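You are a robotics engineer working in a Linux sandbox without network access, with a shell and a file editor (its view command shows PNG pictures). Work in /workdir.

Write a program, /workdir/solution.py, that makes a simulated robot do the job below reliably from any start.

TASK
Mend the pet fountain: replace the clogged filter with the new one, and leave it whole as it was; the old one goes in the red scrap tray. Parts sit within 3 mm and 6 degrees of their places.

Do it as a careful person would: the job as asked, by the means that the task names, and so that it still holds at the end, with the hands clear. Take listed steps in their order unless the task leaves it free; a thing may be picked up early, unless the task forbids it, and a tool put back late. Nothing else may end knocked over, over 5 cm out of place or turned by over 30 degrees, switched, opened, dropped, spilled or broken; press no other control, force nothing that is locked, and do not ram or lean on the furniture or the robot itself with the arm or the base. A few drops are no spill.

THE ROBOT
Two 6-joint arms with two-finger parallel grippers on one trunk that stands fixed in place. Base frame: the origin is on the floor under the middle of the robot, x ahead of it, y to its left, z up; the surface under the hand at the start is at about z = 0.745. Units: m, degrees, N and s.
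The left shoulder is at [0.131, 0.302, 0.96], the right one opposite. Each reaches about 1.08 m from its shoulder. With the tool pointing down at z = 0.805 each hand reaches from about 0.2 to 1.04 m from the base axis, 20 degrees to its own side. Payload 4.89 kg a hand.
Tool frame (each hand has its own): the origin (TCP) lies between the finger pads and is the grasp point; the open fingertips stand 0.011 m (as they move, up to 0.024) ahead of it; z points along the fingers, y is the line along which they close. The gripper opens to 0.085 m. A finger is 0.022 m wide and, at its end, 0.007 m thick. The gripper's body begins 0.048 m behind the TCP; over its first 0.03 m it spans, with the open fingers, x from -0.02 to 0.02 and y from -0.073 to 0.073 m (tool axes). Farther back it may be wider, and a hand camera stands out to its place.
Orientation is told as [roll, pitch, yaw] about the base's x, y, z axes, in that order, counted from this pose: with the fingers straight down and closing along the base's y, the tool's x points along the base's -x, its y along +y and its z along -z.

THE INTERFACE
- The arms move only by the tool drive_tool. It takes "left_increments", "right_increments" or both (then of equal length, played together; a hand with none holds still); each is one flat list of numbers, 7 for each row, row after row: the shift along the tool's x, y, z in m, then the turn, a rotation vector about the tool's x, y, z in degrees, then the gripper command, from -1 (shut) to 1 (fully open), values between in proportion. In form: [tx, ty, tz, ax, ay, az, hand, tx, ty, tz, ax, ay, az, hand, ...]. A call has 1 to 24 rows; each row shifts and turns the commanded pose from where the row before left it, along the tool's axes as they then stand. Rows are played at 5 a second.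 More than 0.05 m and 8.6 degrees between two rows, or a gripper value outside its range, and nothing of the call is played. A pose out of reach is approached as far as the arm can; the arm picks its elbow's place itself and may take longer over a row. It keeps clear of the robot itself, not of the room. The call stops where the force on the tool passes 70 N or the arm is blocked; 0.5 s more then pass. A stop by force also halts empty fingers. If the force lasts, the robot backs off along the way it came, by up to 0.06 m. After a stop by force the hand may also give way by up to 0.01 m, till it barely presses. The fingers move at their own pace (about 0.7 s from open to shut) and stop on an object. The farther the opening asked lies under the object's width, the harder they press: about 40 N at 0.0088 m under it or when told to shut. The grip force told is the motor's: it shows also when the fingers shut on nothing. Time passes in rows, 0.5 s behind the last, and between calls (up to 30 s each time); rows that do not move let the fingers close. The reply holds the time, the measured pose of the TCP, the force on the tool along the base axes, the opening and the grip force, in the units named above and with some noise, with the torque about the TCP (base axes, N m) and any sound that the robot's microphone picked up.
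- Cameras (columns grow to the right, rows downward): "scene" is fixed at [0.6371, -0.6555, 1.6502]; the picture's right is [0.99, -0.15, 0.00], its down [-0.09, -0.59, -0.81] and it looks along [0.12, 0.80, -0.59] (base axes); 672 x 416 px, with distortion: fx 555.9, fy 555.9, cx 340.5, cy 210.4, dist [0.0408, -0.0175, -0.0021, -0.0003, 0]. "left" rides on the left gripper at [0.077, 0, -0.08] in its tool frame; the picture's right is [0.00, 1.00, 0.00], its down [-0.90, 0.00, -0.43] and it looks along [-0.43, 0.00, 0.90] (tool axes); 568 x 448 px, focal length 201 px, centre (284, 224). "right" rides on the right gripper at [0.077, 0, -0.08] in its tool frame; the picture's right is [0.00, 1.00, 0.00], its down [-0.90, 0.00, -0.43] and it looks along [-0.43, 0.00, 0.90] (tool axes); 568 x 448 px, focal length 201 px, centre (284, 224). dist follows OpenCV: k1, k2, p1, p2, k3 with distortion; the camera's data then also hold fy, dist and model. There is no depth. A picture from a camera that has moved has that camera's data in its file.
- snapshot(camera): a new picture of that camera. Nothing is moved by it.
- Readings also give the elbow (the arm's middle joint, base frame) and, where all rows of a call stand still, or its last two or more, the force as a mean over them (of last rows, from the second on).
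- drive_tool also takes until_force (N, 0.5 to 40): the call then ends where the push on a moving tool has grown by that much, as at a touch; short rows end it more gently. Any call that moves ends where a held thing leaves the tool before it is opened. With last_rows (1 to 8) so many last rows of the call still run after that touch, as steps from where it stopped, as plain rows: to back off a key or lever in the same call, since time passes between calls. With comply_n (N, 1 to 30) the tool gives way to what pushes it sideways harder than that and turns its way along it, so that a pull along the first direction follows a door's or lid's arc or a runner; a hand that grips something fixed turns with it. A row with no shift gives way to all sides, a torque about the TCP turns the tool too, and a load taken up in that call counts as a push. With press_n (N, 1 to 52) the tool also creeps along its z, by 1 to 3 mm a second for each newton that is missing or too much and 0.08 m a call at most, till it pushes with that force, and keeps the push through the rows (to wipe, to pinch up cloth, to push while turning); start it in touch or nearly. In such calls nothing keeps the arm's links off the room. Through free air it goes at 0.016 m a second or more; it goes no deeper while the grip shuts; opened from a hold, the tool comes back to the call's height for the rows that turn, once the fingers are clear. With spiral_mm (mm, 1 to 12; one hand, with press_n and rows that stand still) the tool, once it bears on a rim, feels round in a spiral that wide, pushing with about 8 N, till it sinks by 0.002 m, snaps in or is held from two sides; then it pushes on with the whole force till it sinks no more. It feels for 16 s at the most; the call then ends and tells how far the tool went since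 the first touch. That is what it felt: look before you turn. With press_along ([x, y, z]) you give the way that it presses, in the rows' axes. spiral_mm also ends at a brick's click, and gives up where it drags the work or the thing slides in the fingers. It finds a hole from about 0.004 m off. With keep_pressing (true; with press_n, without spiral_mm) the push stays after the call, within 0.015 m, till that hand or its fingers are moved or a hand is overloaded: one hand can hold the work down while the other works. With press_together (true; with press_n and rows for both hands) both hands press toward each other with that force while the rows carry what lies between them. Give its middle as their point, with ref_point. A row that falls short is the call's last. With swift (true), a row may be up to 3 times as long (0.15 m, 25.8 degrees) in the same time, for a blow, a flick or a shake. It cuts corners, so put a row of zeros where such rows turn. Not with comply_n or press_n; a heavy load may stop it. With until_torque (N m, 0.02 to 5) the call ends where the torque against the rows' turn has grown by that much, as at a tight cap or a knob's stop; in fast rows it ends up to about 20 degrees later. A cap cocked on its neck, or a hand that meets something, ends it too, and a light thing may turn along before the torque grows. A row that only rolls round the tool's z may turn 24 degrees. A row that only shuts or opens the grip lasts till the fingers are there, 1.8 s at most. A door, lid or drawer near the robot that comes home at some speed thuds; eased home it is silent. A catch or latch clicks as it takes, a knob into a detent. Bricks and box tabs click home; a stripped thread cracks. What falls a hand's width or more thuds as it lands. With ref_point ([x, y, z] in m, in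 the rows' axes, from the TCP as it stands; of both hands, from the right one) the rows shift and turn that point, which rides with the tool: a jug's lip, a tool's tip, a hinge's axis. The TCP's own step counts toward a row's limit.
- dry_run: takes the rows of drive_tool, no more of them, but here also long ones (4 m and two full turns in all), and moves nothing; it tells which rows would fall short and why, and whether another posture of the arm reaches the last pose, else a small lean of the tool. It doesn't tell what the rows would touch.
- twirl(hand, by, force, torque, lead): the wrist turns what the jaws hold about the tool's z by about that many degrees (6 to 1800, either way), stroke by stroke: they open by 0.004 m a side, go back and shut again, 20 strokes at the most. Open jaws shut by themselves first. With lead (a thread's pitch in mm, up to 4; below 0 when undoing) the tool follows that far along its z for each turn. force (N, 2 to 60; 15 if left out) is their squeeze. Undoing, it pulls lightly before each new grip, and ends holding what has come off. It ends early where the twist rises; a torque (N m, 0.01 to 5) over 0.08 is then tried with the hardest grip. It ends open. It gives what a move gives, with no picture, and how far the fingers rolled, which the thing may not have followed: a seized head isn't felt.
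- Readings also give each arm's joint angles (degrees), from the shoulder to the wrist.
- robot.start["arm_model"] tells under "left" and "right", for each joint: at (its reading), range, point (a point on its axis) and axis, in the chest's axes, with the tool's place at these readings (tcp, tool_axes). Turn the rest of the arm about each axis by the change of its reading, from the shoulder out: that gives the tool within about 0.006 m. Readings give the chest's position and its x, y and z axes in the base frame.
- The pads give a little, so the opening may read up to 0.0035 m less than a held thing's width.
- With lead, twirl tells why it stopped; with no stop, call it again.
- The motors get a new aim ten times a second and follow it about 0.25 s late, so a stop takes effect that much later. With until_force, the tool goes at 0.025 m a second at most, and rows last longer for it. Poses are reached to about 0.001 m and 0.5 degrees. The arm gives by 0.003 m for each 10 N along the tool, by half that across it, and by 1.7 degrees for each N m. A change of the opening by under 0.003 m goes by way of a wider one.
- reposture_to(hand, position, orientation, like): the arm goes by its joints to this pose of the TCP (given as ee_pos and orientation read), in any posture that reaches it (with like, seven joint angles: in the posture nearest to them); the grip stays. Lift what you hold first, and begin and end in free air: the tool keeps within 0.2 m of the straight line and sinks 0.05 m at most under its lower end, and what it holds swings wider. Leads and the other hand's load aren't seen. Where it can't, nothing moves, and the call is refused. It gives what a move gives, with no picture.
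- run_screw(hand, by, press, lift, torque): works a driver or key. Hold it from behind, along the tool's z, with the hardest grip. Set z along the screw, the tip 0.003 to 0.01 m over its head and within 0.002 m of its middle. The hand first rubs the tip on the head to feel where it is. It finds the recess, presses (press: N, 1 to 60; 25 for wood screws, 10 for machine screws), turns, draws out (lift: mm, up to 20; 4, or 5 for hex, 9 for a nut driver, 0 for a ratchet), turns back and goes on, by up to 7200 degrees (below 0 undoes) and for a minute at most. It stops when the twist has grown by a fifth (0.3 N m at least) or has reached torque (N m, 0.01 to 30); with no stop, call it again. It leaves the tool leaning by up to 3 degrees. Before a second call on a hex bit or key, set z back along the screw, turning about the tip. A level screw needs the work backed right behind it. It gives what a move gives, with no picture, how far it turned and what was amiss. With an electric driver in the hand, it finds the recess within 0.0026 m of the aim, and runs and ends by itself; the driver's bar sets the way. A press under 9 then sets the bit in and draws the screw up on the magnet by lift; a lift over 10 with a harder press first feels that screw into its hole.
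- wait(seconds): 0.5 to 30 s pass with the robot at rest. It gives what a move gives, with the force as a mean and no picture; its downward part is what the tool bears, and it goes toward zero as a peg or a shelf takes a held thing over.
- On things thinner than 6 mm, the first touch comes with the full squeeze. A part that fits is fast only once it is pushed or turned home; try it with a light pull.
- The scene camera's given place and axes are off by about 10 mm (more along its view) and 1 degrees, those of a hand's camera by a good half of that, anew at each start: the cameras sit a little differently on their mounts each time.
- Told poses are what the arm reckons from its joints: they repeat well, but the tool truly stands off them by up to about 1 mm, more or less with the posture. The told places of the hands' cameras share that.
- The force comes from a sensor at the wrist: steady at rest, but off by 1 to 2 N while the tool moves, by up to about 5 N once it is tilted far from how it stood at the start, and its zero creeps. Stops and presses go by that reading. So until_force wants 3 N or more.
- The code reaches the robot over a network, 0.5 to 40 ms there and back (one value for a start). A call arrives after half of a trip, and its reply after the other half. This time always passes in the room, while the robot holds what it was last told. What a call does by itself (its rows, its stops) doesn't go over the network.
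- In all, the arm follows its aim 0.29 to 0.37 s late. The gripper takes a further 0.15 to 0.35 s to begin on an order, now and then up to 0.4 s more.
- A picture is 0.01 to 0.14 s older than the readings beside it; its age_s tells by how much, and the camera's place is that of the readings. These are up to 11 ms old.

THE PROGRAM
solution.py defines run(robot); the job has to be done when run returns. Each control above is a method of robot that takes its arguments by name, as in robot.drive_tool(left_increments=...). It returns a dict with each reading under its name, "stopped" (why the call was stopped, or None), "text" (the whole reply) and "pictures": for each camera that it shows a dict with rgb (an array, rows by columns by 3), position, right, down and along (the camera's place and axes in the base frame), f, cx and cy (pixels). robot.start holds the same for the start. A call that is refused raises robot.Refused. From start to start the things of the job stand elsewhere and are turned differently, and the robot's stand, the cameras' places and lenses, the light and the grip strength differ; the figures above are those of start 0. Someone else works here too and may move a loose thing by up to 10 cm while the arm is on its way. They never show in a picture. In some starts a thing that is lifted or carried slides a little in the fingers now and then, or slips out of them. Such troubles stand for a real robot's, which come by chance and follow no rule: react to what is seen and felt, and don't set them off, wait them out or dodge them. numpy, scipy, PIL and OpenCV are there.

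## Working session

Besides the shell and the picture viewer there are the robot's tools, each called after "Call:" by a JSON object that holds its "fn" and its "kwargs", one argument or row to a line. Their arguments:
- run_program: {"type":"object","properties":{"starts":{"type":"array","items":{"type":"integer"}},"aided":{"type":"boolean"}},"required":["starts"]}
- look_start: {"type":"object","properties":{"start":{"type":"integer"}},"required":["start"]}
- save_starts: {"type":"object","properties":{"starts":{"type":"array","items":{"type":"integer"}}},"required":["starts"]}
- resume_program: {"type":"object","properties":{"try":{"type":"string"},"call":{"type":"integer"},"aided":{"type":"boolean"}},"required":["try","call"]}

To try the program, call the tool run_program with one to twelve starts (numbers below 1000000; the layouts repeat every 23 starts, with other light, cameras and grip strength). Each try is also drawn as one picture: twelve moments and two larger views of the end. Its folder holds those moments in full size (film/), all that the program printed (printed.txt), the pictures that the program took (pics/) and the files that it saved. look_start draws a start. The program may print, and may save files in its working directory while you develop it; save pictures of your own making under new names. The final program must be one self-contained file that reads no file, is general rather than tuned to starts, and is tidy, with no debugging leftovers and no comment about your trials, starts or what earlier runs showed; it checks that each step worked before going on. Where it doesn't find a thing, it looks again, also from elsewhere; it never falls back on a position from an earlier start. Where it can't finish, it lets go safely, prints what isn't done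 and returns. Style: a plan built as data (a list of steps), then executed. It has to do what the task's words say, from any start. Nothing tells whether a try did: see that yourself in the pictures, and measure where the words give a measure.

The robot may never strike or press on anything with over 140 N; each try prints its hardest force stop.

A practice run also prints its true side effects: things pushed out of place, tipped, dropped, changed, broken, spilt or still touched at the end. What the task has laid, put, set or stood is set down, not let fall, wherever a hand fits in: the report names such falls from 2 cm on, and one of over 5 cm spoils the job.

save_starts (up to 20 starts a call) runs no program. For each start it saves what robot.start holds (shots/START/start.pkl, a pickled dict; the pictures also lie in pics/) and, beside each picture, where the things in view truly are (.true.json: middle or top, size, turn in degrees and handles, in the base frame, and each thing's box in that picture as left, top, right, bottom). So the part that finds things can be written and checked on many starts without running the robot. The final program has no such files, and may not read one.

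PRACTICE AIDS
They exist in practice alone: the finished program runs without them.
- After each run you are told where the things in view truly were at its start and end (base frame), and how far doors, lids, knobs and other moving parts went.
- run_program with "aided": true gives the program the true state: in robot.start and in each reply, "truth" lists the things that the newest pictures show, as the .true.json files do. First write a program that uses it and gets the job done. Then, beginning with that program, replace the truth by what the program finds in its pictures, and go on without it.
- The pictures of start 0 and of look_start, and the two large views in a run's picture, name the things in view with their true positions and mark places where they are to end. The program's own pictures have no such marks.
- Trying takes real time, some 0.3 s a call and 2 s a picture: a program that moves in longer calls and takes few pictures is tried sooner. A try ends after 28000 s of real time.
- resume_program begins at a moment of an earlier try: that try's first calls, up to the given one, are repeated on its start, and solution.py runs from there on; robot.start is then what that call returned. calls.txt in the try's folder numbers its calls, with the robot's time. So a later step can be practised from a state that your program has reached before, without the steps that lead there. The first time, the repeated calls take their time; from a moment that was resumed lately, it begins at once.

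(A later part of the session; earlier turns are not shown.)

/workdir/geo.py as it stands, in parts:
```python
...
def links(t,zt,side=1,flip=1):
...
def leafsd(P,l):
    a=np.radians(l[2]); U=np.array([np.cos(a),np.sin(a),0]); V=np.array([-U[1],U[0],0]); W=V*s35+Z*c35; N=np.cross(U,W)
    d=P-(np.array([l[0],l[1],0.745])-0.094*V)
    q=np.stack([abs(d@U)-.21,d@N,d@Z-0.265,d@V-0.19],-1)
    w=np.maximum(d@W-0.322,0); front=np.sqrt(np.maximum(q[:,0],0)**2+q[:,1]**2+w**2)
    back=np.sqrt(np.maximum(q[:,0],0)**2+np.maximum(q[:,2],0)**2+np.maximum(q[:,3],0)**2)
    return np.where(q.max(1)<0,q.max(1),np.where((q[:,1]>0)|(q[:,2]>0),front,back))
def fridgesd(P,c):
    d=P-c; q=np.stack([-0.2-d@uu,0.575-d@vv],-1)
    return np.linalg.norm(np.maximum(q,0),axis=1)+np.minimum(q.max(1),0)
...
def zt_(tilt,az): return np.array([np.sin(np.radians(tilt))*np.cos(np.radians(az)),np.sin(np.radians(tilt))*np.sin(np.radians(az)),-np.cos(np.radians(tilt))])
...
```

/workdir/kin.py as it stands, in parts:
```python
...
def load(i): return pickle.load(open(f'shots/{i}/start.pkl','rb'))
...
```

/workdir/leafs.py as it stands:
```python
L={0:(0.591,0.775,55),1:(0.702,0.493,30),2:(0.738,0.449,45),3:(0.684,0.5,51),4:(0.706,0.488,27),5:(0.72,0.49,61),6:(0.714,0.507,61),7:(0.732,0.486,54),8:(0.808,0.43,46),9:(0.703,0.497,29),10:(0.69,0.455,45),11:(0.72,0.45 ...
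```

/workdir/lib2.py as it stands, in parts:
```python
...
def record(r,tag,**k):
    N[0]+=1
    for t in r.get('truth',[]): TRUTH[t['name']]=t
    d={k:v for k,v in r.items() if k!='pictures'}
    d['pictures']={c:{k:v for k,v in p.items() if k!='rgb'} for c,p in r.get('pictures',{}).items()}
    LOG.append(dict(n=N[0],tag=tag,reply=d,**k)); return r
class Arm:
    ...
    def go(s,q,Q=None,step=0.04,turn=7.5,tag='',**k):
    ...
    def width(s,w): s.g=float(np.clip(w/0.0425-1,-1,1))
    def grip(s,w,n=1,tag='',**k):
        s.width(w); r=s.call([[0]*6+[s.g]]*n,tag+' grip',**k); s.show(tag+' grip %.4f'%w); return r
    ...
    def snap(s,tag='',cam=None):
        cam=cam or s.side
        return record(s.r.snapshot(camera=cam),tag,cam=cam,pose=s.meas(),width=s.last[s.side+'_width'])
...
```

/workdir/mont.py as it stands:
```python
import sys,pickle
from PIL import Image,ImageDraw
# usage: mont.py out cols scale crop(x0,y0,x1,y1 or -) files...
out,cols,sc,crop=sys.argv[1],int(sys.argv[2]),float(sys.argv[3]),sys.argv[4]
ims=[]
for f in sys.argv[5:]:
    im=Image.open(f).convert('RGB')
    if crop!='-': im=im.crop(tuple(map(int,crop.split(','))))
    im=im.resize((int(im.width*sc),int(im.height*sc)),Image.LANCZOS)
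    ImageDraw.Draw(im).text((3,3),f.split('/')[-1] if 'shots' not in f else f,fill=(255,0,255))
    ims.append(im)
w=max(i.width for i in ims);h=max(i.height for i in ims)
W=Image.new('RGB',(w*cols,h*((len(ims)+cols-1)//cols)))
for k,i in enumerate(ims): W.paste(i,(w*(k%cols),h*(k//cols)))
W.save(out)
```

```bash
cd /workdir && cat > tr.py <<'E'
import pickle,sys,numpy as np
def show(run,names,lo=0,hi=9999):
    L=pickle.load(open(f'runs/{run}/log.pkl','rb')); prev=None
    for l in L:
        r=l['reply']
        cur=[(t['name'][-4:],t.get('centre'),t.get('tilt')) for t in r.get('truth',[]) if any(n in t['name'] for n in names)]
        if lo<=l['n']<=hi and cur!=prev: print(l['n'],r.get('clock',''),l['tag'],cur)
        prev=cur
if __name__=='__main__': show(sys.argv[1],sys.argv[2].split(','),*map(int,sys.argv[3:]))
E
python3 tr.py 010_start8 disc,cage; python3 tr.py 010_start3 disc,cage; grep -n "disc\|heard\|MOVED\|SYNC\|in hand" runs/010_start8/printed.txt runs/010_start3/printed.txt -h | cut -c1-170
```

```text
0 0.0 start [('disc', [0.919, 0.198, 0.815], 0)]
95 96.0 drinking disc lift [('disc', [0.919, 0.198, 0.912], 0)]
96  drinking disc lifted [('cage', [0.918, 0.199, 0.787], 0), ('disc', [0.919, 0.198, 0.912], 0)]
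97 98.1 carry [('cage', [0.918, 0.199, 0.787], 0), ('disc', [0.821, 0.014, 0.913], 0)]
99 100.0  [('cage', [0.918, 0.199, 0.787], 0), ('disc', [0.822, 0.014, 0.812], 0)]
101 103.3 set [('cage', [0.918, 0.199, 0.787], 0), ('disc', [0.821, 0.014, 0.766], 0)]
0 0.0 start [('disc', [0.884, 0.234, 0.815], 0)]
93 92.8 drinking disc grip [('disc', [0.884, 0.233, 0.815], 0)]
95 94.9 drinking disc lift [('disc', [0.884, 0.234, 0.913], 0)]
96  drinking disc lifted [('cage', [0.884, 0.234, 0.885], 0), ('disc', [0.884, 0.234, 0.913], 0)]
97 97.8 carry [('cage', [0.799, -0.077, 0.885], 0), ('disc', [0.799, -0.077, 0.913], 0)]
99 99.7  [('cage', [0.799, -0.077, 0.785], 0), ('disc', [0.799, -0.077, 0.813], 0)]
101 101.3 set [('cage', [0.799, -0.077, 0.772], 0), ('disc', [0.799, -0.077, 0.8], 0)]
104  drinking disc parked [('disc', [0.799, -0.077, 0.8], 0)]
159  drinking disc pick 0.00 [('cage', [0.799, -0.077, 0.772], 0), ('disc', [0.799, -0.077, 0.8], 0)]
162 161.3 drinking disc lift [('cage', [0.8, -0.078, 0.772], 0), ('disc', [0.8, -0.077, 0.913], 0)]
164 163.6 carry [('cage', [0.8, -0.078, 0.772], 0), ('disc', [0.859, 0.148, 0.913], 0)]
166 164.9 carry [('cage', [0.8, -0.078, 0.772], 0), ('disc', [0.883, 0.234, 0.912], 0)]
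167  drinking disc over post [('cage', [0.8, -0.078, 0.772], 0), ('disc', [0.884, 0.234, 0.912], 0)]
168 170.4 insert [('cage', [0.8, -0.078, 0.772], 0), ('disc', [0.885, 0.234, 0.82], 0)]
169 171.5 insert [('cage', [0.8, -0.078, 0.772], 0), ('disc', [0.885, 0.234, 0.812], 0)]
170  drinking disc in [('disc', [0.885, 0.234, 0.812], 0)]
171 173.2  grip [('disc', [0.885, 0.234, 0.811], 0)]
174  scene [('cage', [0.8, -0.078, 0.772], 0), ('disc', [0.885, 0.234, 0.811], 0)]
7:   SYNC clock: 10.3 | left_ee_pos: [0.9571, 0.1949, 0.9684] | left_orientation: [3.3, -8.0, -60.5] | left_force: [0.3, -0.6, -0.6] | left_wrist_torque: [0.07, 0.04, 0.0
9:   SYNC clock: 11.2 | left_ee_pos: [0.9558, 0.1947, 0.9693] | left_orientation: [3.5, -7.5, -61.0] | left_force: [0.1, -0.6, -0.2] | left_wrist_torque: [0.08, 0.03, 0.0
34: 53   57.5 l yellow spout lift [0.9151, 0.1968, 0.8969] err [0.2 0.4 0.8] [ 0.  -0.1  0. ] F [0.7, 0.0, -1.3] w 0.0357 42.4  heard: pop
56: 87   89.0 l drinking disc [0.9143, 0.1963, 0.9667] err [-0.4 -0.1  0.2] [ 0.1  0.  -0.1] F [0.3, -0.2, -0.7] w 0.0542 0.1 
57: 89   90.3 l drinking disc [0.9144, 0.1965, 0.886] err [-0.3  0.1 -0.5] [ 0.1  0.  -0.1] F [-0.3, 0.3, -0.1] w 0.0542 0.0 
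58: 91   91.8 l drinking disc [0.9146, 0.1964, 0.8368] err [-0.1  0.   0.3] [ 0.1  0.  -0.1] F [-0.2, 0.2, -0.6] w 0.0542 0.1 
59: 93   93.9 l drinking disc grip 0.0230 [0.9146, 0.1964, 0.8365] err [-0.1  0.  -0.1] [-0.4  0.1  0. ] F [0.4, -0.4, 0.0] w 0.0316 41.7 
60: 95   96.0 l drinking disc lift [0.9146, 0.1968, 0.9337] err [-0.1  0.4 -0.8] [-0.4  0.1  0. ] F [0.2, 0.4, -2.3] w 0.0316 41.8 
61:   spot drinking disc [0.82000505 0.01415224 0.        ] -0.19999999999999987 -0.05999999999999992 0.04249423225016922
7:   SYNC clock: 10.8 | left_ee_pos: [0.9519, 0.2438, 0.9721] | left_orientation: [2.9, -4.7, -69.3] | left_force: [0.2, 0.9, -0.1] | left_wrist_torque: [-0.11, 0.03, 0.0
9:   SYNC clock: 11.7 | left_ee_pos: [0.9505, 0.243, 0.9719] | left_orientation: [2.8, -4.0, -69.7] | left_force: [0.1, 0.4, 0.0] | left_wrist_torque: [-0.04, 0.03, 0.0] 
34: 53   57.6 l yellow spout lift [0.8805, 0.2321, 0.8959] err [ 0.4 -0.2 -0.2] [-0.2  0.1 -0.1] F [0.0, -0.3, 0.4] w 0.0355 27.7  heard: pop
56: 87   88.0 l drinking disc [0.8792, 0.2334, 0.9657] err [-0.6  1.1 -0.8] [ 0. -0.  0.] F [-0.4, -0.6, 0.8] w 0.0545 0.1 
57: 89   89.1 l drinking disc [0.88, 0.2321, 0.887] err [ 0.2 -0.2  0.5] [-0.  0.  0.] F [0.3, 0.2, 0.8] w 0.0545 0.1 
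58: 91   90.6 l drinking disc [0.88, 0.2321, 0.8358] err [ 0.2 -0.2 -0.7] [-0. -0.  0.] F [0.4, -0.8, 0.4] w 0.0545 0.0 
59: 93   92.8 l drinking disc grip 0.0230 [0.8801, 0.2321, 0.8356] err [ 0.3 -0.1 -0.7] [-0. -0.  0.] F [0.1, -0.7, 0.5] w 0.0315 38.4 
60: 95   94.9 l drinking disc lift [0.8798, 0.2323, 0.9337] err [-0.   0.1 -0.8] [-0.   0.1  0. ] F [0.7, -0.2, -1.1] w 0.0315 38.4 
61:   spot drinking disc [ 0.79914719 -0.07712698  0.        ] -0.28 -0.16 0.058433169770932505
78:   SYNC clock: 122.5 | left_ee_pos: [1.0617, 0.394, 0.7861] | left_orientation: [0.5, 48.4, -148.7] | left_force: [-0.4, -1.3, 0.8] | left_wrist_torque: [0.05, 0.0, 0.
82:   SYNC clock: 125.4 | left_ee_pos: [1.029, 0.3746, 0.8392] | left_orientation: [0.0, 48.0, -149.1] | left_force: [0.2, -0.9, 0.8] | left_wrist_torque: [0.04, 0.02, 0.
92:   in hand [0.4 0.3 0.1] 0
98:154  154.9 l drinking disc [0.7948, -0.0788, 0.9502] err [ 0.  -0.1 -1.3] [ 0.2 -0.   0.1] F [0.3, -0.2, 0.1] w 0.054 0.1 
99:156  156.0 l drinking disc [0.795, -0.0788, 0.8707] err [ 0.2 -0.1 -0.8] [ 0.2 -0.2 -0.2] F [0.4, -0.1, 1.5] w 0.054 0.0 
100:158  157.5 l drinking disc [0.7952, -0.0788, 0.8214] err [ 0.4 -0.1 -0.1] [ 0.2 -0.2 -0.3] F [0.0, -1.0, 1.2] w 0.054 0.1 
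101:160  159.0 l drinking disc grip 0.0230 [0.7952, -0.0788, 0.821] err [ 0.3 -0.  -0.4] [ 0.1 -0.2 -0.2] F [-0.5, -1.3, 1.1] w 0.0315 31.1 
102:162  161.3 l drinking disc lift [0.7955, -0.0784, 0.9339] err [ 0.6  0.4 -0.6] [ 0.1 -0.2 -0.2] F [-0.5, -0.6, -0.7] w 0.0315 31.5 
104:   in hand [-0.4 -0.2 -0.5] 0
117:   in hand [ 0.3 -0.2  0.2] 0
129:   in hand [-0.3  0.2  0.4] 2
131:211  207.7 l insert [0.88, 0.2322, 0.8802] err [ 0.  -0.1  3.1] [-0.4 -0.2  0.1] F [-1.0, 1.1, 6.3] w 0.0355 38.4  heard: snap
```

```bash
cd /workdir && cat > exp3.py <<'E'
def job(robot):
    a=Arm(robot); T=TRUTH; a.width(0.023); a.show=lambda t:None
    p0,R=a.p.copy(),a.R.copy(); c=np.array(T['drinking disc']['centre'])
    def mean():
        r=record(robot.wait(seconds=0.6),'wait'); return r['left_mean force']
    def test(tag):
        a.go(p0+0.03*Z,R,step=0.004); T.pop('filter cage',None); a.snap(); a.snap('','scene')
        print(tag,T.get('filter cage',{}).get('centre'),T['drinking disc']['centre'],mean(),mean(),mean())
        a.go(p0-0.002*Z,R,step=0.004,until_force=5); a.go(p0,R)
    def turn(rv,**k):
        Q=Rot.from_rotvec(np.radians(rv)).as_matrix(); a.go(c+Q@(p0-c),Q@R,**k); return a.last['left_force']
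    test('plain')
    print(turn([0,0,10]),turn([0,0,0])); test('twist')
    a.go(p0+0.008*Z,step=0.008); test('brisk')
    print(turn(2*R[:,1]),turn(-2*R[:,1]),turn([0,0,0])); test('rock')
    a.go(p0+0.002*R[:,1]); print(a.last['left_force']); a.go(p0); test('side')
    test('plain')
E
cat lib2.py exp3.py > solution.py; sed -i "s/print('\\\\n'\*2+' '\*1500)/pass/" solution.py; grep -n "pass" solution.py
```

```text
11:class Lost(Exception): pass
68:        pass
```

Call:
{"fn": "resume_program", "kwargs": {
  "try": "010_start3",
  "call": 94,
  "aided": true
}}

```text
start 3: the program ran to its end; ended at 154 s after 56 calls; force stops 0; side effects: pet plate is still touched; picture: runs/011_start3/film.png
truly, at the start (base frame, m): new filter middle [0.667, 0.024, 0.764], turned -165.0 degrees; drinking disc middle [0.884, 0.234, 0.815], turned 45.0 degrees; blue fountain dome middle [0.884, 0.234, 0.837], turned 45.0 degrees; yellow spout middle [0.884, 0.234, 0.86], turned 45.0 degrees; pet scrap top [1.085, 0.414, 0.759], turned 45.0 degrees
truly, at the end (base frame, m): new filter middle [0.668, 0.024, 0.764], turned -165.0 degrees; drinking disc middle [0.884, 0.234, 0.815], turned 44.0 degrees; blue fountain dome middle [0.764, 0.085, 0.766], turned 45.0 degrees; yellow spout middle [0.714, 0.191, 0.763], turned 45.0 degrees; pet scrap top [1.085, 0.414, 0.759], turned 45.0 degrees; pet fountain bowl middle [0.884, 0.234, 0.807], turned 45.0 degrees; grey pet board middle [0.909, 0.209, 0.75], turned 45.0 degrees; red scrap tray middle [1.085, 0.414, 0.766], turned 45.0 degrees
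plain None [0.884, 0.234, 0.845] [0.1, -0.35, -0.86] [0.17, -0.33, -0.78] [0.03, -0.28, -0.73]
[0.8, 0.7, 0.3] [0.7, 0.2, 0.9]
twist None [0.884, 0.234, 0.844] [-0.05, -0.09, -1.33] [-0.05, -0.04, -1.17] [-0.05, -0.11, -1.13]
brisk None [0.884, 0.233, 0.845] [0.21, -0.79, -0.98] [0.31, -0.79, -0.88] [0.45, -0.72, -0.56]
[0.7, -0.9, 1.6] [0.6, 0.2, 2.5] [-0.4, -0.5, 1.6]
rock None [0.884, 0.234, 0.844] [-0.19, 0.01, -0.52] [-0.04, 0.04, -0.39] [-0.12, -0.05, -0.33]
[-1.8, 3.2, 1.1]
side None [0.884, 0.233, 0.844] [0.2, -0.56, -0.48] [0.27, -0.66, -0.53] [0.26, -0.67, -0.45]
plain None [0.884, 0.234, 0.844] [0.7, -0.61, -0.91] [0.78, -0.5, -0.65] [0.86, -0.74, -0.45]
```

```bash
cd /workdir && sed -i "s/a.go(p0+0.03\*Z,R,step=0.004); T.pop/a.go(p0+0.02*Z,R,step=0.004); a.go(p0+0.098*Z,R,step=0.008); T.pop/; s/,mean(),mean(),mean())/)/" exp3.py && cat lib2.py exp3.py > solution.py; sed -i "s/print('\\\\n'\*2+' '\*1500)/pass/" solution.py
```

```text
(no output)
```

Call:
{"fn": "resume_program", "kwargs": {
  "try": "010_start3",
  "call": 94,
  "aided": true
}}

```text
start 3: the program ran to its end; ended at 168 s after 49 calls; force stops 0; side effects: pet plate is still touched; picture: runs/012_start3/film.png
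truly, at the start (base frame, m): new filter middle [0.667, 0.024, 0.764], turned -165.0 degrees; drinking disc middle [0.884, 0.234, 0.815], turned 45.0 degrees; blue fountain dome middle [0.884, 0.234, 0.837], turned 45.0 degrees; yellow spout middle [0.884, 0.234, 0.86], turned 45.0 degrees; pet scrap top [1.085, 0.414, 0.759], turned 45.0 degrees
truly, at the end (base frame, m): filter cage middle [0.884, 0.233, 0.788], turned 45.0 degrees; new filter middle [0.668, 0.024, 0.764], turned -165.0 degrees; drinking disc middle [0.884, 0.233, 0.816], turned 45.0 degrees; blue fountain dome middle [0.764, 0.085, 0.766], turned 45.0 degrees; yellow spout middle [0.714, 0.191, 0.763], turned 45.0 degrees; clogged filter middle [0.884, 0.234, 0.791], turned 45.0 degrees; pet scrap top [1.085, 0.414, 0.759], turned 45.0 degrees; pet fountain bowl middle [0.884, 0.234, 0.807], turned 45.0 degrees; grey pet board middle [0.909, 0.209, 0.75], turned 45.0 degrees; red scrap tray middle [1.085, 0.414, 0.766], turned 45.0 degrees
plain [0.884, 0.234, 0.885] [0.884, 0.234, 0.913]
[0.1, 0.6, -1.1] [0.2, 0.1, -0.9]
twist [0.884, 0.234, 0.885] [0.884, 0.234, 0.913]
brisk [0.884, 0.234, 0.886] [0.884, 0.234, 0.914]
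[0.3, -0.3, 0.3] [0.7, 1.1, 0.0] [-0.4, -0.2, 0.0]
rock [0.884, 0.234, 0.886] [0.884, 0.234, 0.914]
[-3.5, 4.1, 0.5]
side [0.884, 0.233, 0.886] [0.884, 0.234, 0.914]
plain [0.885, 0.234, 0.885] [0.885, 0.233, 0.913]
```

```bash
cd /workdir && cat > exp3.py <<'E'
def job(robot):
    a=Arm(robot); T=TRUTH; a.width(0.023); a.show=lambda t:None
    p0,R=a.p.copy(),a.R.copy(); c=np.array(T['drinking disc']['centre'])
    def test(tag,step):
        a.go(p0+0.04*Z,R,step=step); a.go(p0+0.098*Z,R,step=0.008); T.pop('filter cage',None); a.snap(); a.snap('','scene')
        print(tag,step,T.get('filter cage',{}).get('centre'),T['drinking disc']['centre'])
        a.go(p0+0.01*Z,R,step=0.01); a.go(p0-0.002*Z,R,step=0.004,until_force=5); a.go(p0,R)
    for s in (0.003,0.003,0.01,0.02,0.04,0.003): test('lift',s)
E
cat lib2.py exp3.py > solution.py; sed -i "s/print('\\\\n'\*2+' '\*1500)/pass/" solution.py
```

```text
(no output)
```

Call:
{"fn": "resume_program", "kwargs": {
  "try": "010_start8",
  "call": 94,
  "aided": true
}}

```text
start 8: the program ran to its end; ended at 150 s after 42 calls; force stops 0; side effects: pet plate is still touched; picture: runs/013_start8/film.png
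truly, at the start (base frame, m): new filter middle [0.789, -0.128, 0.764], turned 132.0 degrees; drinking disc middle [0.919, 0.198, 0.815], turned 45.0 degrees; blue fountain dome middle [0.919, 0.198, 0.837], turned 45.0 degrees; yellow spout middle [0.919, 0.198, 0.86], turned 45.0 degrees; pet scrap top [1.121, 0.379, 0.759], turned 45.0 degrees
truly, at the end (base frame, m): new filter middle [0.789, -0.128, 0.764], turned 132.0 degrees; drinking disc middle [0.919, 0.198, 0.815], turned 45.0 degrees; blue fountain dome middle [0.665, 0.071, 0.766], turned 45.0 degrees; yellow spout middle [0.75, 0.155, 0.763], turned 45.0 degrees; clogged filter middle [0.919, 0.198, 0.791], turned 45.0 degrees; pet scrap top [1.121, 0.379, 0.759], turned 45.0 degrees; pet fountain bowl middle [0.919, 0.198, 0.807], turned 45.0 degrees; grey pet board middle [0.944, 0.174, 0.75], turned 45.0 degrees; red scrap tray middle [1.121, 0.379, 0.766], turned 45.0 degrees
lift 0.003 [0.919, 0.198, 0.787] [0.919, 0.197, 0.913]
lift 0.003 [0.919, 0.198, 0.884] [0.919, 0.198, 0.912]
lift 0.01 [0.918, 0.199, 0.885] [0.919, 0.198, 0.913]
lift 0.02 [0.919, 0.198, 0.884] [0.919, 0.198, 0.912]
lift 0.04 [0.92, 0.198, 0.884] [0.92, 0.197, 0.911]
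lift 0.003 [0.919, 0.198, 0.884] [0.919, 0.198, 0.912]
```

Call:
{"fn": "resume_program", "kwargs": {
  "try": "010_start3",
  "call": 94,
  "aided": true
}}

```text
start 3: the program ran to its end; ended at 151 s after 42 calls; force stops 0; side effects: pet plate is still touched; picture: runs/014_start3/film.png
truly, at the start (base frame, m): new filter middle [0.667, 0.024, 0.764], turned -165.0 degrees; drinking disc middle [0.884, 0.234, 0.815], turned 45.0 degrees; blue fountain dome middle [0.884, 0.234, 0.837], turned 45.0 degrees; yellow spout middle [0.884, 0.234, 0.86], turned 45.0 degrees; pet scrap top [1.085, 0.414, 0.759], turned 45.0 degrees
truly, at the end (base frame, m): filter cage middle [0.883, 0.233, 0.788], turned 44.0 degrees; new filter middle [0.667, 0.024, 0.764], turned -165.0 degrees; drinking disc middle [0.884, 0.233, 0.815], turned 44.0 degrees; blue fountain dome middle [0.764, 0.085, 0.766], turned 45.0 degrees; yellow spout middle [0.714, 0.191, 0.763], turned 45.0 degrees; clogged filter middle [0.883, 0.234, 0.791], turned 45.0 degrees; pet scrap top [1.085, 0.414, 0.759], turned 45.0 degrees; pet fountain bowl middle [0.884, 0.234, 0.807], turned 45.0 degrees; grey pet board middle [0.909, 0.209, 0.75], turned 45.0 degrees; red scrap tray middle [1.085, 0.414, 0.766], turned 45.0 degrees
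lift 0.003 [0.883, 0.233, 0.886] [0.883, 0.233, 0.914]
lift 0.003 [0.883, 0.233, 0.885] [0.883, 0.233, 0.913]
lift 0.01 [0.883, 0.233, 0.884] [0.883, 0.233, 0.912]
lift 0.02 [0.884, 0.233, 0.885] [0.884, 0.233, 0.913]
lift 0.04 [0.884, 0.233, 0.885] [0.885, 0.233, 0.912]
lift 0.003 [0.883, 0.232, 0.885] [0.883, 0.232, 0.913]
```

```bash
cd /workdir && cat > exp3.py <<'E'
def job(robot):
    a=Arm(robot); T=TRUTH; a.width(0.023); a.show=lambda t:None
    p0,R=a.p.copy(),a.R.copy(); c=np.array(T['drinking disc']['centre']); c[2]=0.789
    def test(tag):
        a.go(a.p+0.006*Z,step=0.003); a.go(p0+0.08*Z,R,step=0.015); T.pop('filter cage',None); a.snap('','scene')
        print(tag,T.get('filter cage',{}).get('centre'),T['drinking disc']['centre'],a.last['left_force'])
        a.go(p0+0.008*Z,R,step=0.015); a.go(p0-0.004*Z,R,step=0.004,until_force=3)
    def turn(rv,dz=0,**k):
        Q=Rot.from_rotvec(np.radians(rv)).as_matrix(); a.go(c+Q@(p0-c)+dz*Z,Q@R,**k); return a.last['left_force']
    X=np.cross(R[:,1],Z)
    test('plain')
    print(turn(3*X)); test('peel x 3')
    test('plain')
    print(turn(3*R[:,1])); test('peel y 3')
    test('plain')
    a.go(p0-0.001*Z); a.go(a.p+0.003*R[:,1],step=0.002); print(a.last['left_force']); test('side')
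    test('plain')
    print(turn(6*X,0.0015)); test('peel x 6')
    test('plain')
E
cat lib2.py exp3.py > solution.py; sed -i "s/print('\\\\n'\*2+' '\*1500)/pass/" solution.py
```

```text
(no output)
```

Call:
{"fn": "resume_program", "kwargs": {
  "try": "010_start3",
  "call": 101,
  "aided": true
}}

```text
start 3: the program ran to its end; ended at 161 s after 50 calls; force stops 0; side effects: pet plate is still touched; picture: runs/015_start3/film.png
truly, at the start (base frame, m): new filter middle [0.667, 0.024, 0.764], turned -165.0 degrees; drinking disc middle [0.884, 0.234, 0.815], turned 45.0 degrees; blue fountain dome middle [0.884, 0.234, 0.837], turned 45.0 degrees; yellow spout middle [0.884, 0.234, 0.86], turned 45.0 degrees; pet scrap top [1.085, 0.414, 0.759], turned 45.0 degrees
truly, at the end (base frame, m): new filter middle [0.668, 0.024, 0.764], turned -165.0 degrees; drinking disc middle [0.799, -0.077, 0.8], turned 44.0 degrees; blue fountain dome middle [0.764, 0.085, 0.766], turned 45.0 degrees; clogged filter middle [0.884, 0.234, 0.791], turned 45.0 degrees; pet scrap top [1.085, 0.414, 0.759], turned 45.0 degrees; grey pet board middle [0.909, 0.209, 0.75], turned 45.0 degrees; pet fountain bowl middle [0.884, 0.234, 0.807], turned 45.0 degrees
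plain None [0.8, -0.077, 0.88] [0.5, 0.1, -0.2]
[0.1, -0.1, 3.3]
peel x 3 None [0.799, -0.077, 0.88] [0.6, -0.6, -1.0]
plain None [0.799, -0.076, 0.88] [0.4, -0.5, -0.7]
[-0.2, 1.0, 3.0]
peel y 3 None [0.799, -0.077, 0.88] [0.6, -0.2, -1.0]
plain None [0.799, -0.076, 0.88] [-0.1, 0.0, -1.4]
[-0.5, 0.3, 0.8]
side None [0.799, -0.077, 0.88] [0.3, 0.5, -1.0]
plain None [0.8, -0.077, 0.88] [-0.3, -0.5, -0.9]
[0.0, 0.2, 1.6]
peel x 6 None [0.8, -0.077, 0.88] [0.0, -0.8, -0.5]
plain None [0.8, -0.077, 0.88] [0.0, -0.9, -0.4]
```

```bash
cd /workdir && ls runs/015_start3/pics/*scene.png | wc -l && python3 mont.py my/m.png 5 1 200,200,420,416 $(ls runs/015_start3/pics/*scene.png | tail -9)
```

```text
9
```

View /workdir/my/m.png

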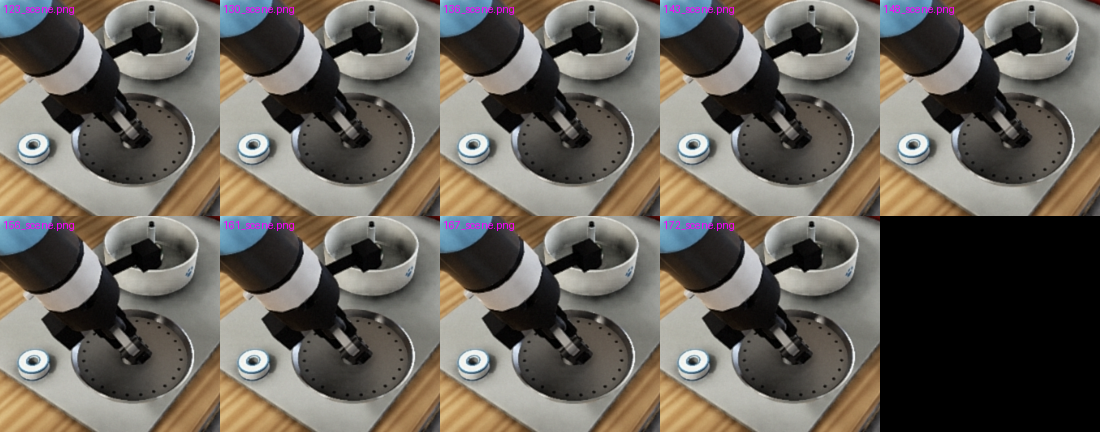

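```bash
cd /workdir && cat > exp3.py <<'E'
def job(robot):
    a=Arm(robot); T=TRUTH; a.width(0.023); a.show=lambda t:None
    p0,R=a.p.copy(),a.R.copy(); c=np.array(T['drinking disc']['centre']); c[2]=0.789
    def test(tag,f=3):
        a.go(p0+0.10*Z,R,step=0.015); T.pop('filter cage',None); a.snap('','scene')
        print(tag,T.get('filter cage',{}).get('centre'),T['drinking disc']['centre'],a.last['left_force'])
        a.go(p0+0.008*Z,R,step=0.015)
        if f: a.go(p0-0.004*Z,R,step=0.004,until_force=f)
        else: a.go(p0,R,step=0.004)
    def regrip(t=0,dy=0):
        a.grip(0.052)
        if t: record(robot.wait(seconds=t),'')
        if dy: a.go(a.p+dy*R[:,1])
        a.grip(0.023)
    regrip(); test('regrip')
    regrip(30); test('regrip 30')
    regrip(0,0.002); test('regrip dy 2')
    regrip(0,-0.002); test('regrip dy -2',0)
    test('no press')
    a.go(p0-0.003*Z); print(a.last['left_force']); a.go(a.p+0.006*R[:,1],step=0.002); print(a.last['left_force']); test('hard side')
E
cat lib2.py exp3.py > solution.py; sed -i "s/print('\\\\n'\*2+' '\*1500)/pass/" solution.py
```

```text
(no output)
```

Call:
{"fn": "resume_program", "kwargs": {
  "try": "010_start3",
  "call": 101,
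  "aided": true
}}

```text
start 3: the program ran to its end; ended at 181 s after 37 calls; force stops 0; side effects: pet plate is still touched; picture: runs/016_start3/film.png
truly, at the start (base frame, m): new filter middle [0.667, 0.024, 0.764], turned -165.0 degrees; drinking disc middle [0.884, 0.234, 0.815], turned 45.0 degrees; blue fountain dome middle [0.884, 0.234, 0.837], turned 45.0 degrees; yellow spout middle [0.884, 0.234, 0.86], turned 45.0 degrees; pet scrap top [1.085, 0.414, 0.759], turned 45.0 degrees
truly, at the end (base frame, m): filter cage middle [0.8, -0.077, 0.772], turned 44.0 degrees; new filter middle [0.668, 0.024, 0.764], turned -165.0 degrees; drinking disc middle [0.8, -0.076, 0.8], turned 44.0 degrees; blue fountain dome middle [0.764, 0.085, 0.766], turned 45.0 degrees; clogged filter middle [0.884, 0.234, 0.791], turned 45.0 degrees; pet scrap top [1.085, 0.414, 0.759], turned 45.0 degrees; grey pet board middle [0.909, 0.209, 0.75], turned 45.0 degrees; pet fountain bowl middle [0.884, 0.234, 0.807], turned 45.0 degrees
regrip [0.8, -0.076, 0.872] [0.8, -0.077, 0.9] [0.2, -0.1, -1.3]
regrip 30 [0.799, -0.075, 0.872] [0.799, -0.076, 0.9] [0.1, -0.9, -1.2]
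regrip dy 2 [0.8, -0.076, 0.772] [0.8, -0.076, 0.9] [0.4, -0.6, -0.3]
regrip dy -2 [0.8, -0.076, 0.872] [0.8, -0.076, 0.9] [0.0, -0.3, -0.4]
no press [0.799, -0.076, 0.872] [0.8, -0.076, 0.9] [0.0, -0.5, -0.3]
[-0.7, -2.2, 6.0]
[-2.5, 3.7, 6.2]
hard side [0.8, -0.076, 0.872] [0.801, -0.076, 0.899] [-0.3, -1.0, -0.8]
```

```bash
cd /workdir && sed -n 66,84p runs/010_start3/printed.txt | cut -c1-190; python3 - <<'E'
import pickle
L=pickle.load(open('runs/010_start3/log.pkl','rb'))
for l in L:
    if l['n'] in (5,7,125,126,127,128) and 'side' in l: print(l['n'],[x for x in l['reply']['text'].split('\n') if not x.startswith(('left_','right_','chest','clock'))],l['reply']['stopped'])
E
python3 tr.py 010_start3 clogged,tray 118 132
```

```text
103  104.2 l  [0.7952, -0.0789, 0.8802] err [-0.3 -0.6 -0.2] [0. 0. 0.] F [0.5, 0.2, 0.7] w 0.052 0.1 
105  105.3 l  [0.7951, -0.0783, 0.9305] err [-0.3  0.2  0.5] [-0.   0.1  0. ] F [0.5, -0.6, 0.8] w 0.052 0.1 
107  107.6 l  [0.8732, 0.2283, 0.9363] err [-1.   0.1 -0.9] [-0.2  0.   0.1] F [-0.1, -1.0, 1.3] w 0.068 0.1 
108  108.5 l clogged filter [0.8741, 0.2281, 0.9363] err [-0.1 -0.1 -0.9] [-0.1 -0.   0.2] F [-0.4, -0.8, 1.1] w 0.068 0.0 
110  109.6 l clogged filter [0.8745, 0.228, 0.857] err [ 0.3 -0.2 -0.2] [-0.1 -0.   0.2] F [0.0, -1.1, 1.3] w 0.068 0.0 
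112  111.1 l clogged filter [0.8742, 0.228, 0.8074] err [-0.  -0.2  0.2] [-0.1 -0.   0.3] F [0.1, -1.5, 1.5] w 0.068 0.1 
114  113.0 l clogged filter grip 0.0370 [0.8742, 0.2279, 0.8074] err [-0.  -0.2  0.1] [-0.  -0.   0.1] F [0.3, -1.5, 1.2] w 0.044 37.6 
116  114.9 l clogged filter lift [0.8741, 0.2282, 0.8926] err [-0.1  0.1 -0.6] [-0.1  0.1  0.1] F [0.1, -1.5, 1.0] w 0.044 37.6 
118  116.4 l  [0.9447, 0.2982, 0.8933] err [-0.2 -0.7  0.3] [-0.  -0.   0.1] F [-0.3, -1.2, 0.3] w 0.044 38.4 
120  118.5 l  [1.0606, 0.3928, 0.8301] err [-0.5 -1.3 -0.1] [-0.1  0.1  0.1] F [0.4, -1.4, 1.4] w 0.044 37.7 
122  119.4 l  [1.0617, 0.3937, 0.8244] err [ 0.6 -0.4 -0.8] [-0.   0.   0.1] F [-0.6, -0.7, 0.9] w 0.044 37.6 
123  122.5 l  [1.0617, 0.394, 0.7861] err [ 0.6 -0.1  8.9] [ 0.  -0.5  0.1] F [-0.4, -1.3, 0.8] w 0.044 37.8 
   SYNC clock: 122.5 | left_ee_pos: [1.0617, 0.394, 0.7861] | left_orientation: [0.5, 48.4, -148.7] | left_force: [-0.4, -1.3, 0.8] | left_wrist_torque: [0.05, 0.0, 0.05] | left_width: 0.044
[-1.1, 79.2, 0.0, 35.6, 159.1, 111.6, -158.9]
124  123.7 l  grip 0.0560 [1.0617, 0.3944, 0.7867] err [0.  0.4 0.6] [ 0.1 -0.1  0.1] F [0.3, -1.0, 1.1] w 0.056 0.1 
125  125.4 l  [1.029, 0.3746, 0.8392] err [ -0.5  -0.3 -10.1] [ 0.1  0.5 -0. ] F [0.2, -0.9, 0.8] w 0.056 0.0 
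   SYNC clock: 125.4 | left_ee_pos: [1.029, 0.3746, 0.8392] | left_orientation: [0.0, 48.0, -149.1] | left_force: [0.2, -0.9, 0.8] | left_wrist_torque: [0.04, 0.02, 0.06] | left_width: 0.056
127  127.5 l  [0.8565, 0.2236, 0.9308] err [0.3 1.  0.8] [ 0.1 -0.1  0. ] F [-0.1, -1.0, 0.8] w 0.056 0.0 
129  128.9 l  [0.8563, 0.2231, 0.9304] err [0.1 0.5 0.4] [-0.1  0.1 -0.2] F [0.7, -0.7, 0.7] w 0.056 0.1 
125 ["left joints allow a turn about the tool's z of: [10.0, -330.0]", 'the left forearm leant on something, up to 41 N', 'hardest press of base, trunk or arm so far: 43 N'] None
127 ["left joints allow a turn about the tool's z of: [20.0, -320.0]", 'hardest press of base, trunk or arm so far: 43 N'] None
118 116.4  [('lter', [0.954, 0.304, 0.877], 0), ('tray', [1.085, 0.414, 0.766], 0)]
120 118.5  [('lter', [1.071, 0.398, 0.814], 0), ('tray', [1.085, 0.414, 0.766], 0)]
121  tray near [('lter', [1.071, 0.398, 0.813], 0), ('tray', [1.085, 0.414, 0.766], 0)]
122 119.4  [('lter', [1.072, 0.399, 0.808], 0), ('tray', [1.085, 0.414, 0.766], 0)]
123 122.5  [('lter', [1.072, 0.4, 0.77], 0), ('tray', [1.085, 0.414, 0.766], 0)]
124 123.7  grip [('lter', [1.072, 0.399, 0.768], 0), ('tray', [1.085, 0.414, 0.766], 0)]
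125 125.4  [('lter', [1.07, 0.399, 0.768], 0), ('tray', [1.083, 0.414, 0.766], 0)]
132 131.0  [('lter', [1.07, 0.399, 0.768], 0)]
```

```bash
cd /workdir && python3 - <<'E'
import pickle,numpy as np
from geo import *
for run in ('010_start3','010_start8'):
  L=pickle.load(open(f'runs/{run}/log.pkl','rb'))
  for l in L:
    t=[x for x in l['reply']['text'].split('\n') if not x.startswith(('left_','right_','chest','clock','hardest','left joints','right joints','heard','truth')) and 'side' in l]
    if t and not l['reply']['stopped']: print(run,l['n'],l['tag'],t)
t=np.array([1.0617,0.394,0.7861]); zt=zt_(48,31)
B=links(t,zt)
c=np.array([0.884,0.2335,0])
for a,b,r in B:
    P=a+S*(b-a); h=np.linalg.norm((P-c)[:,:2],axis=1)
    print(a.round(3),b.round(3),'post',(np.hypot(h,np.maximum(P[:,2]-0.86,0))-r).min().round(3),'bowl',(np.hypot(np.maximum(h-0.087,0),np.maximum(P[:,2]-0.817,0))-r).min().round(3),'leaf',(leafsd(P,(0.673,0.658,44))-r).min().round(3),'fr',(fridgesd(P,c)-r).min().round(3))
E
python3 tr.py 010_start3 leaflet,bowl 40 135;  python3 mont.py my/m.png 2 1 - runs/009_start3/pics/097_scene.png runs/009_start8/pics/097_scene.png
```

```text
010_start3 10 cal ['left hand out of reach, approached as far as the arm can: row 9 (row 9: joint 3 at its end (1 is at the shoulder); short by 0.016 m and 5.0 degrees)']
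010_start3 12 cal ['left hand out of reach, approached as far as the arm can: row 1 (row 1: joint 3 at its end (1 is at the shoulder); short by 0.006 m and 5.0 degrees)']
010_start3 123  ['the left forearm leant on something, up to 42 N']
010_start3 124  grip ['the left forearm leant on something, up to 43 N']
010_start3 125  ['the left forearm leant on something, up to 41 N']
010_start8 10 cal ['left hand out of reach, approached as far as the arm can: row 7 (row 7: joint 3 at its end (1 is at the shoulder); short by 0.008 m and 2.0 degrees)']
010_start8 12 cal ['left hand out of reach, approached as far as the arm can: row 1 (row 1: joint 3 at its end (1 is at the shoulder); short by 0.007 m and 6.0 degrees)']
[0.063 0.282 0.96 ] [0.479 0.29  1.042] post 0.392 bowl 0.338 leaf 0.218 fr 0.157
[0.48  0.276 1.042] [0.477 0.421 1.042] post 0.386 bowl 0.331 leaf 0.095 fr 0.095
[0.477 0.421 1.042] [0.833 0.427 0.879] post 0.151 bowl 0.079 leaf 0.099 fr 0.105
[0.833 0.427 0.879] [0.836 0.287 0.879] post 0.029 bowl 0.017 leaf 0.182 fr 0.357
[0.835 0.3   0.879] [0.922 0.302 0.962] post 0.037 bowl 0.017 leaf 0.258 fr 0.449
[0.902 0.298 0.953] [1.011 0.363 0.84 ] post 0.067 bowl 0.036 leaf 0.298 fr 0.497
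40 46.5  [('bowl', [0.884, 0.234, 0.807], 0)]
118 116.4  [('bowl', [0.884, 0.234, 0.807], 0), ('flet', [0.673, 0.658, 0.878], 0)]
120 118.5  [('bowl', [0.884, 0.234, 0.807], 0)]
125 125.4  [('bowl', [0.884, 0.234, 0.807], 0), ('flet', [0.673, 0.658, 0.878], 0)]
127 127.5  [('bowl', [0.884, 0.234, 0.807], 0)]
```

View /workdir/my/m.png

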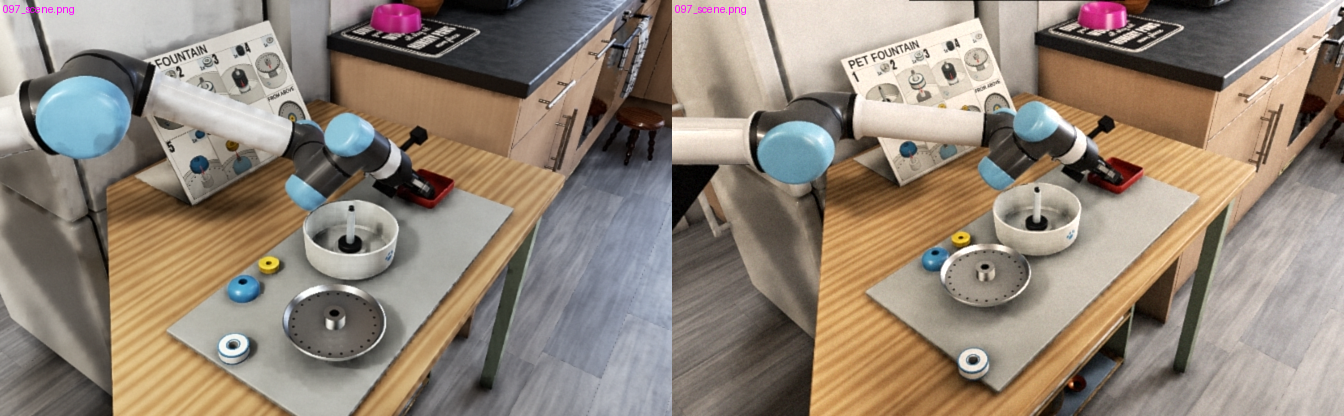

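```bash
cd /workdir && cat > armm.py <<'E'
import numpy as np
Z=np.array([0,0,1.])
def head(az): return np.array([np.cos(np.radians(az)),np.sin(np.radians(az)),0])
SH=np.array([0.06,0.42,0.96])
def arm_spheres(tcp,z):
    w3=tcp-0.242*z; h=w3-SH
    pan=np.degrees(np.arctan2(h[1],h[0])+np.arcsin(0.134/np.hypot(h[0],h[1])))
    e,n=head(pan),head(pan+90)
    d=np.cross(z,n); d/=np.linalg.norm(d)
    w2=w3-0.1*d; w1=w2+0.127*n
    r,up=(w1-SH)@e,w1[2]-SH[2]; D=np.hypot(r,up)
    if D>0.816: return None,D,pan
    a=np.arctan2(up,r)+np.arccos((0.425**2+D*D-0.392**2)/(0.85*D))
    el=SH+0.425*(np.cos(a)*e+np.sin(a)*Z)-0.007*n
    L=[(el-0.145*n,el,0.06),(el,w1,0.045),(w1+0.03*n,w2,0.043),(w2-0.045*d,w3,0.043),(tcp-0.28*z,tcp-0.1*z,0.043)]
    return np.vstack([np.c_[np.linspace(p,q,16),np.full(16,r)] for p,q,r in L]),D,pan
if __name__=='__main__':
    from geo import leafsd,fridgesd,zt_,uu,vv
    def clear(t,z,c):
        S,D,pan=arm_spheres(t,z)
        if S is None: return None
        P,r=S[:,:3],S[:,3]; h=np.linalg.norm((P-c)[:,:2],axis=1); l=c+0.15*uu+0.44*vv
        return np.round([(np.hypot(np.maximum(h-0.007,0),np.maximum(P[:,2]-0.86,0))-r).min(),(np.hypot(np.maximum(h-0.087,0),np.maximum(P[:,2]-0.817,0))-r).min(),(leafsd(P,(l[0],l[1],45))-r).min(),(fridgesd(P,c)-r).min(),0.817-D],3),round(pan,1)
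    print(clear(np.array([1.0617,0.394,0.7861]),zt_(48,31),np.array([0.884,0.2335,0])))
    print(clear(np.array([1.0975,0.3591,0.7847]),zt_(48,30),np.array([0.919,0.198,0])))
    for c in ([0.884,0.2335,0],[0.919,0.198,0],[0.849,0.339,0],[0.742,0.446,0]):
        c=np.array(c); print(c)
        for back in (0.02,0):
          res=[]
          for tilt in range(30,66,3):
            for az in range(-10,70,3):
                s,k=np.sin(np.radians(tilt)),np.cos(np.radians(tilt))
                t=c+(0.27-back)*uu-0.015*vv-head(az)*(0.0225*s-0.011*k+0.002)+Z*(0.761+0.0225*k+0.011*s)
                q=clear(t,zt_(tilt,az),c)
                if q and az>q[1]+8: res.append((min(q[0][:4].min(),q[0][4]*4),tilt,az,q))
          for x in sorted(res,key=lambda x:-x[0])[:2]: print('  ',back,x)
E
python3 armm.py
```

```text
(array([ 0.032, -0.008,  0.086,  0.095,  0.04 ]), np.float64(1.0))
None
[0.884  0.2335 0.    ]
   0.02 (np.float64(0.064), 33, 14, (array([0.097, 0.064, 0.065, 0.07 , 0.031]), np.float64(5.3)))
   0.02 (np.float64(0.062), 33, 17, (array([0.092, 0.062, 0.066, 0.073, 0.029]), np.float64(4.8)))
   0 (np.float64(0.052), 36, 17, (array([0.093, 0.052, 0.054, 0.072, 0.023]), np.float64(5.5)))
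   0 (np.float64(0.05), 36, 20, (array([0.087, 0.05 , 0.055, 0.075, 0.02 ]), np.float64(5.0)))
[0.919 0.198 0.   ]
   0.02 (np.float64(0.034), 42, 14, (array([0.088, 0.038, 0.034, 0.042, 0.014]), np.float64(2.4)))
   0.02 (np.float64(0.033), 42, 17, (array([0.081, 0.033, 0.035, 0.045, 0.011]), np.float64(1.8)))
   0 (np.float64(0.018), 48, 17, (array([0.08 , 0.019, 0.018, 0.043, 0.008]), np.float64(2.4)))
   0 (np.float64(0.018), 51, 14, (array([0.087, 0.021, 0.018, 0.04 , 0.014]), np.float64(2.9)))
[0.849 0.339 0.   ]
   0.02 (np.float64(0.066), 30, 20, (array([0.079, 0.066, 0.139, 0.126, 0.054]), np.float64(11.8)))
   0.02 (np.float64(0.066), 30, 23, (array([0.075, 0.066, 0.141, 0.129, 0.052]), np.float64(11.4)))
   0 (np.float64(0.067), 30, 23, (array([0.079, 0.067, 0.125, 0.128, 0.037]), np.float64(12.1)))
   0 (np.float64(0.067), 30, 29, (array([0.071, 0.067, 0.127, 0.134, 0.032]), np.float64(11.3)))
[0.742 0.446 0.   ]
   0.02 (np.float64(0.05), 30, 29, (array([0.05 , 0.064, 0.193, 0.211, 0.144]), np.float64(19.8)))
   0.02 (np.float64(0.047), 30, 32, (array([0.047, 0.064, 0.198, 0.214, 0.142]), np.float64(19.3)))
   0 (np.float64(0.054), 30, 29, (array([0.054, 0.064, 0.193, 0.211, 0.127]), np.float64(20.5)))
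   0 (np.float64(0.05), 30, 32, (array([0.05 , 0.064, 0.199, 0.214, 0.125]), np.float64(20.0)))
```

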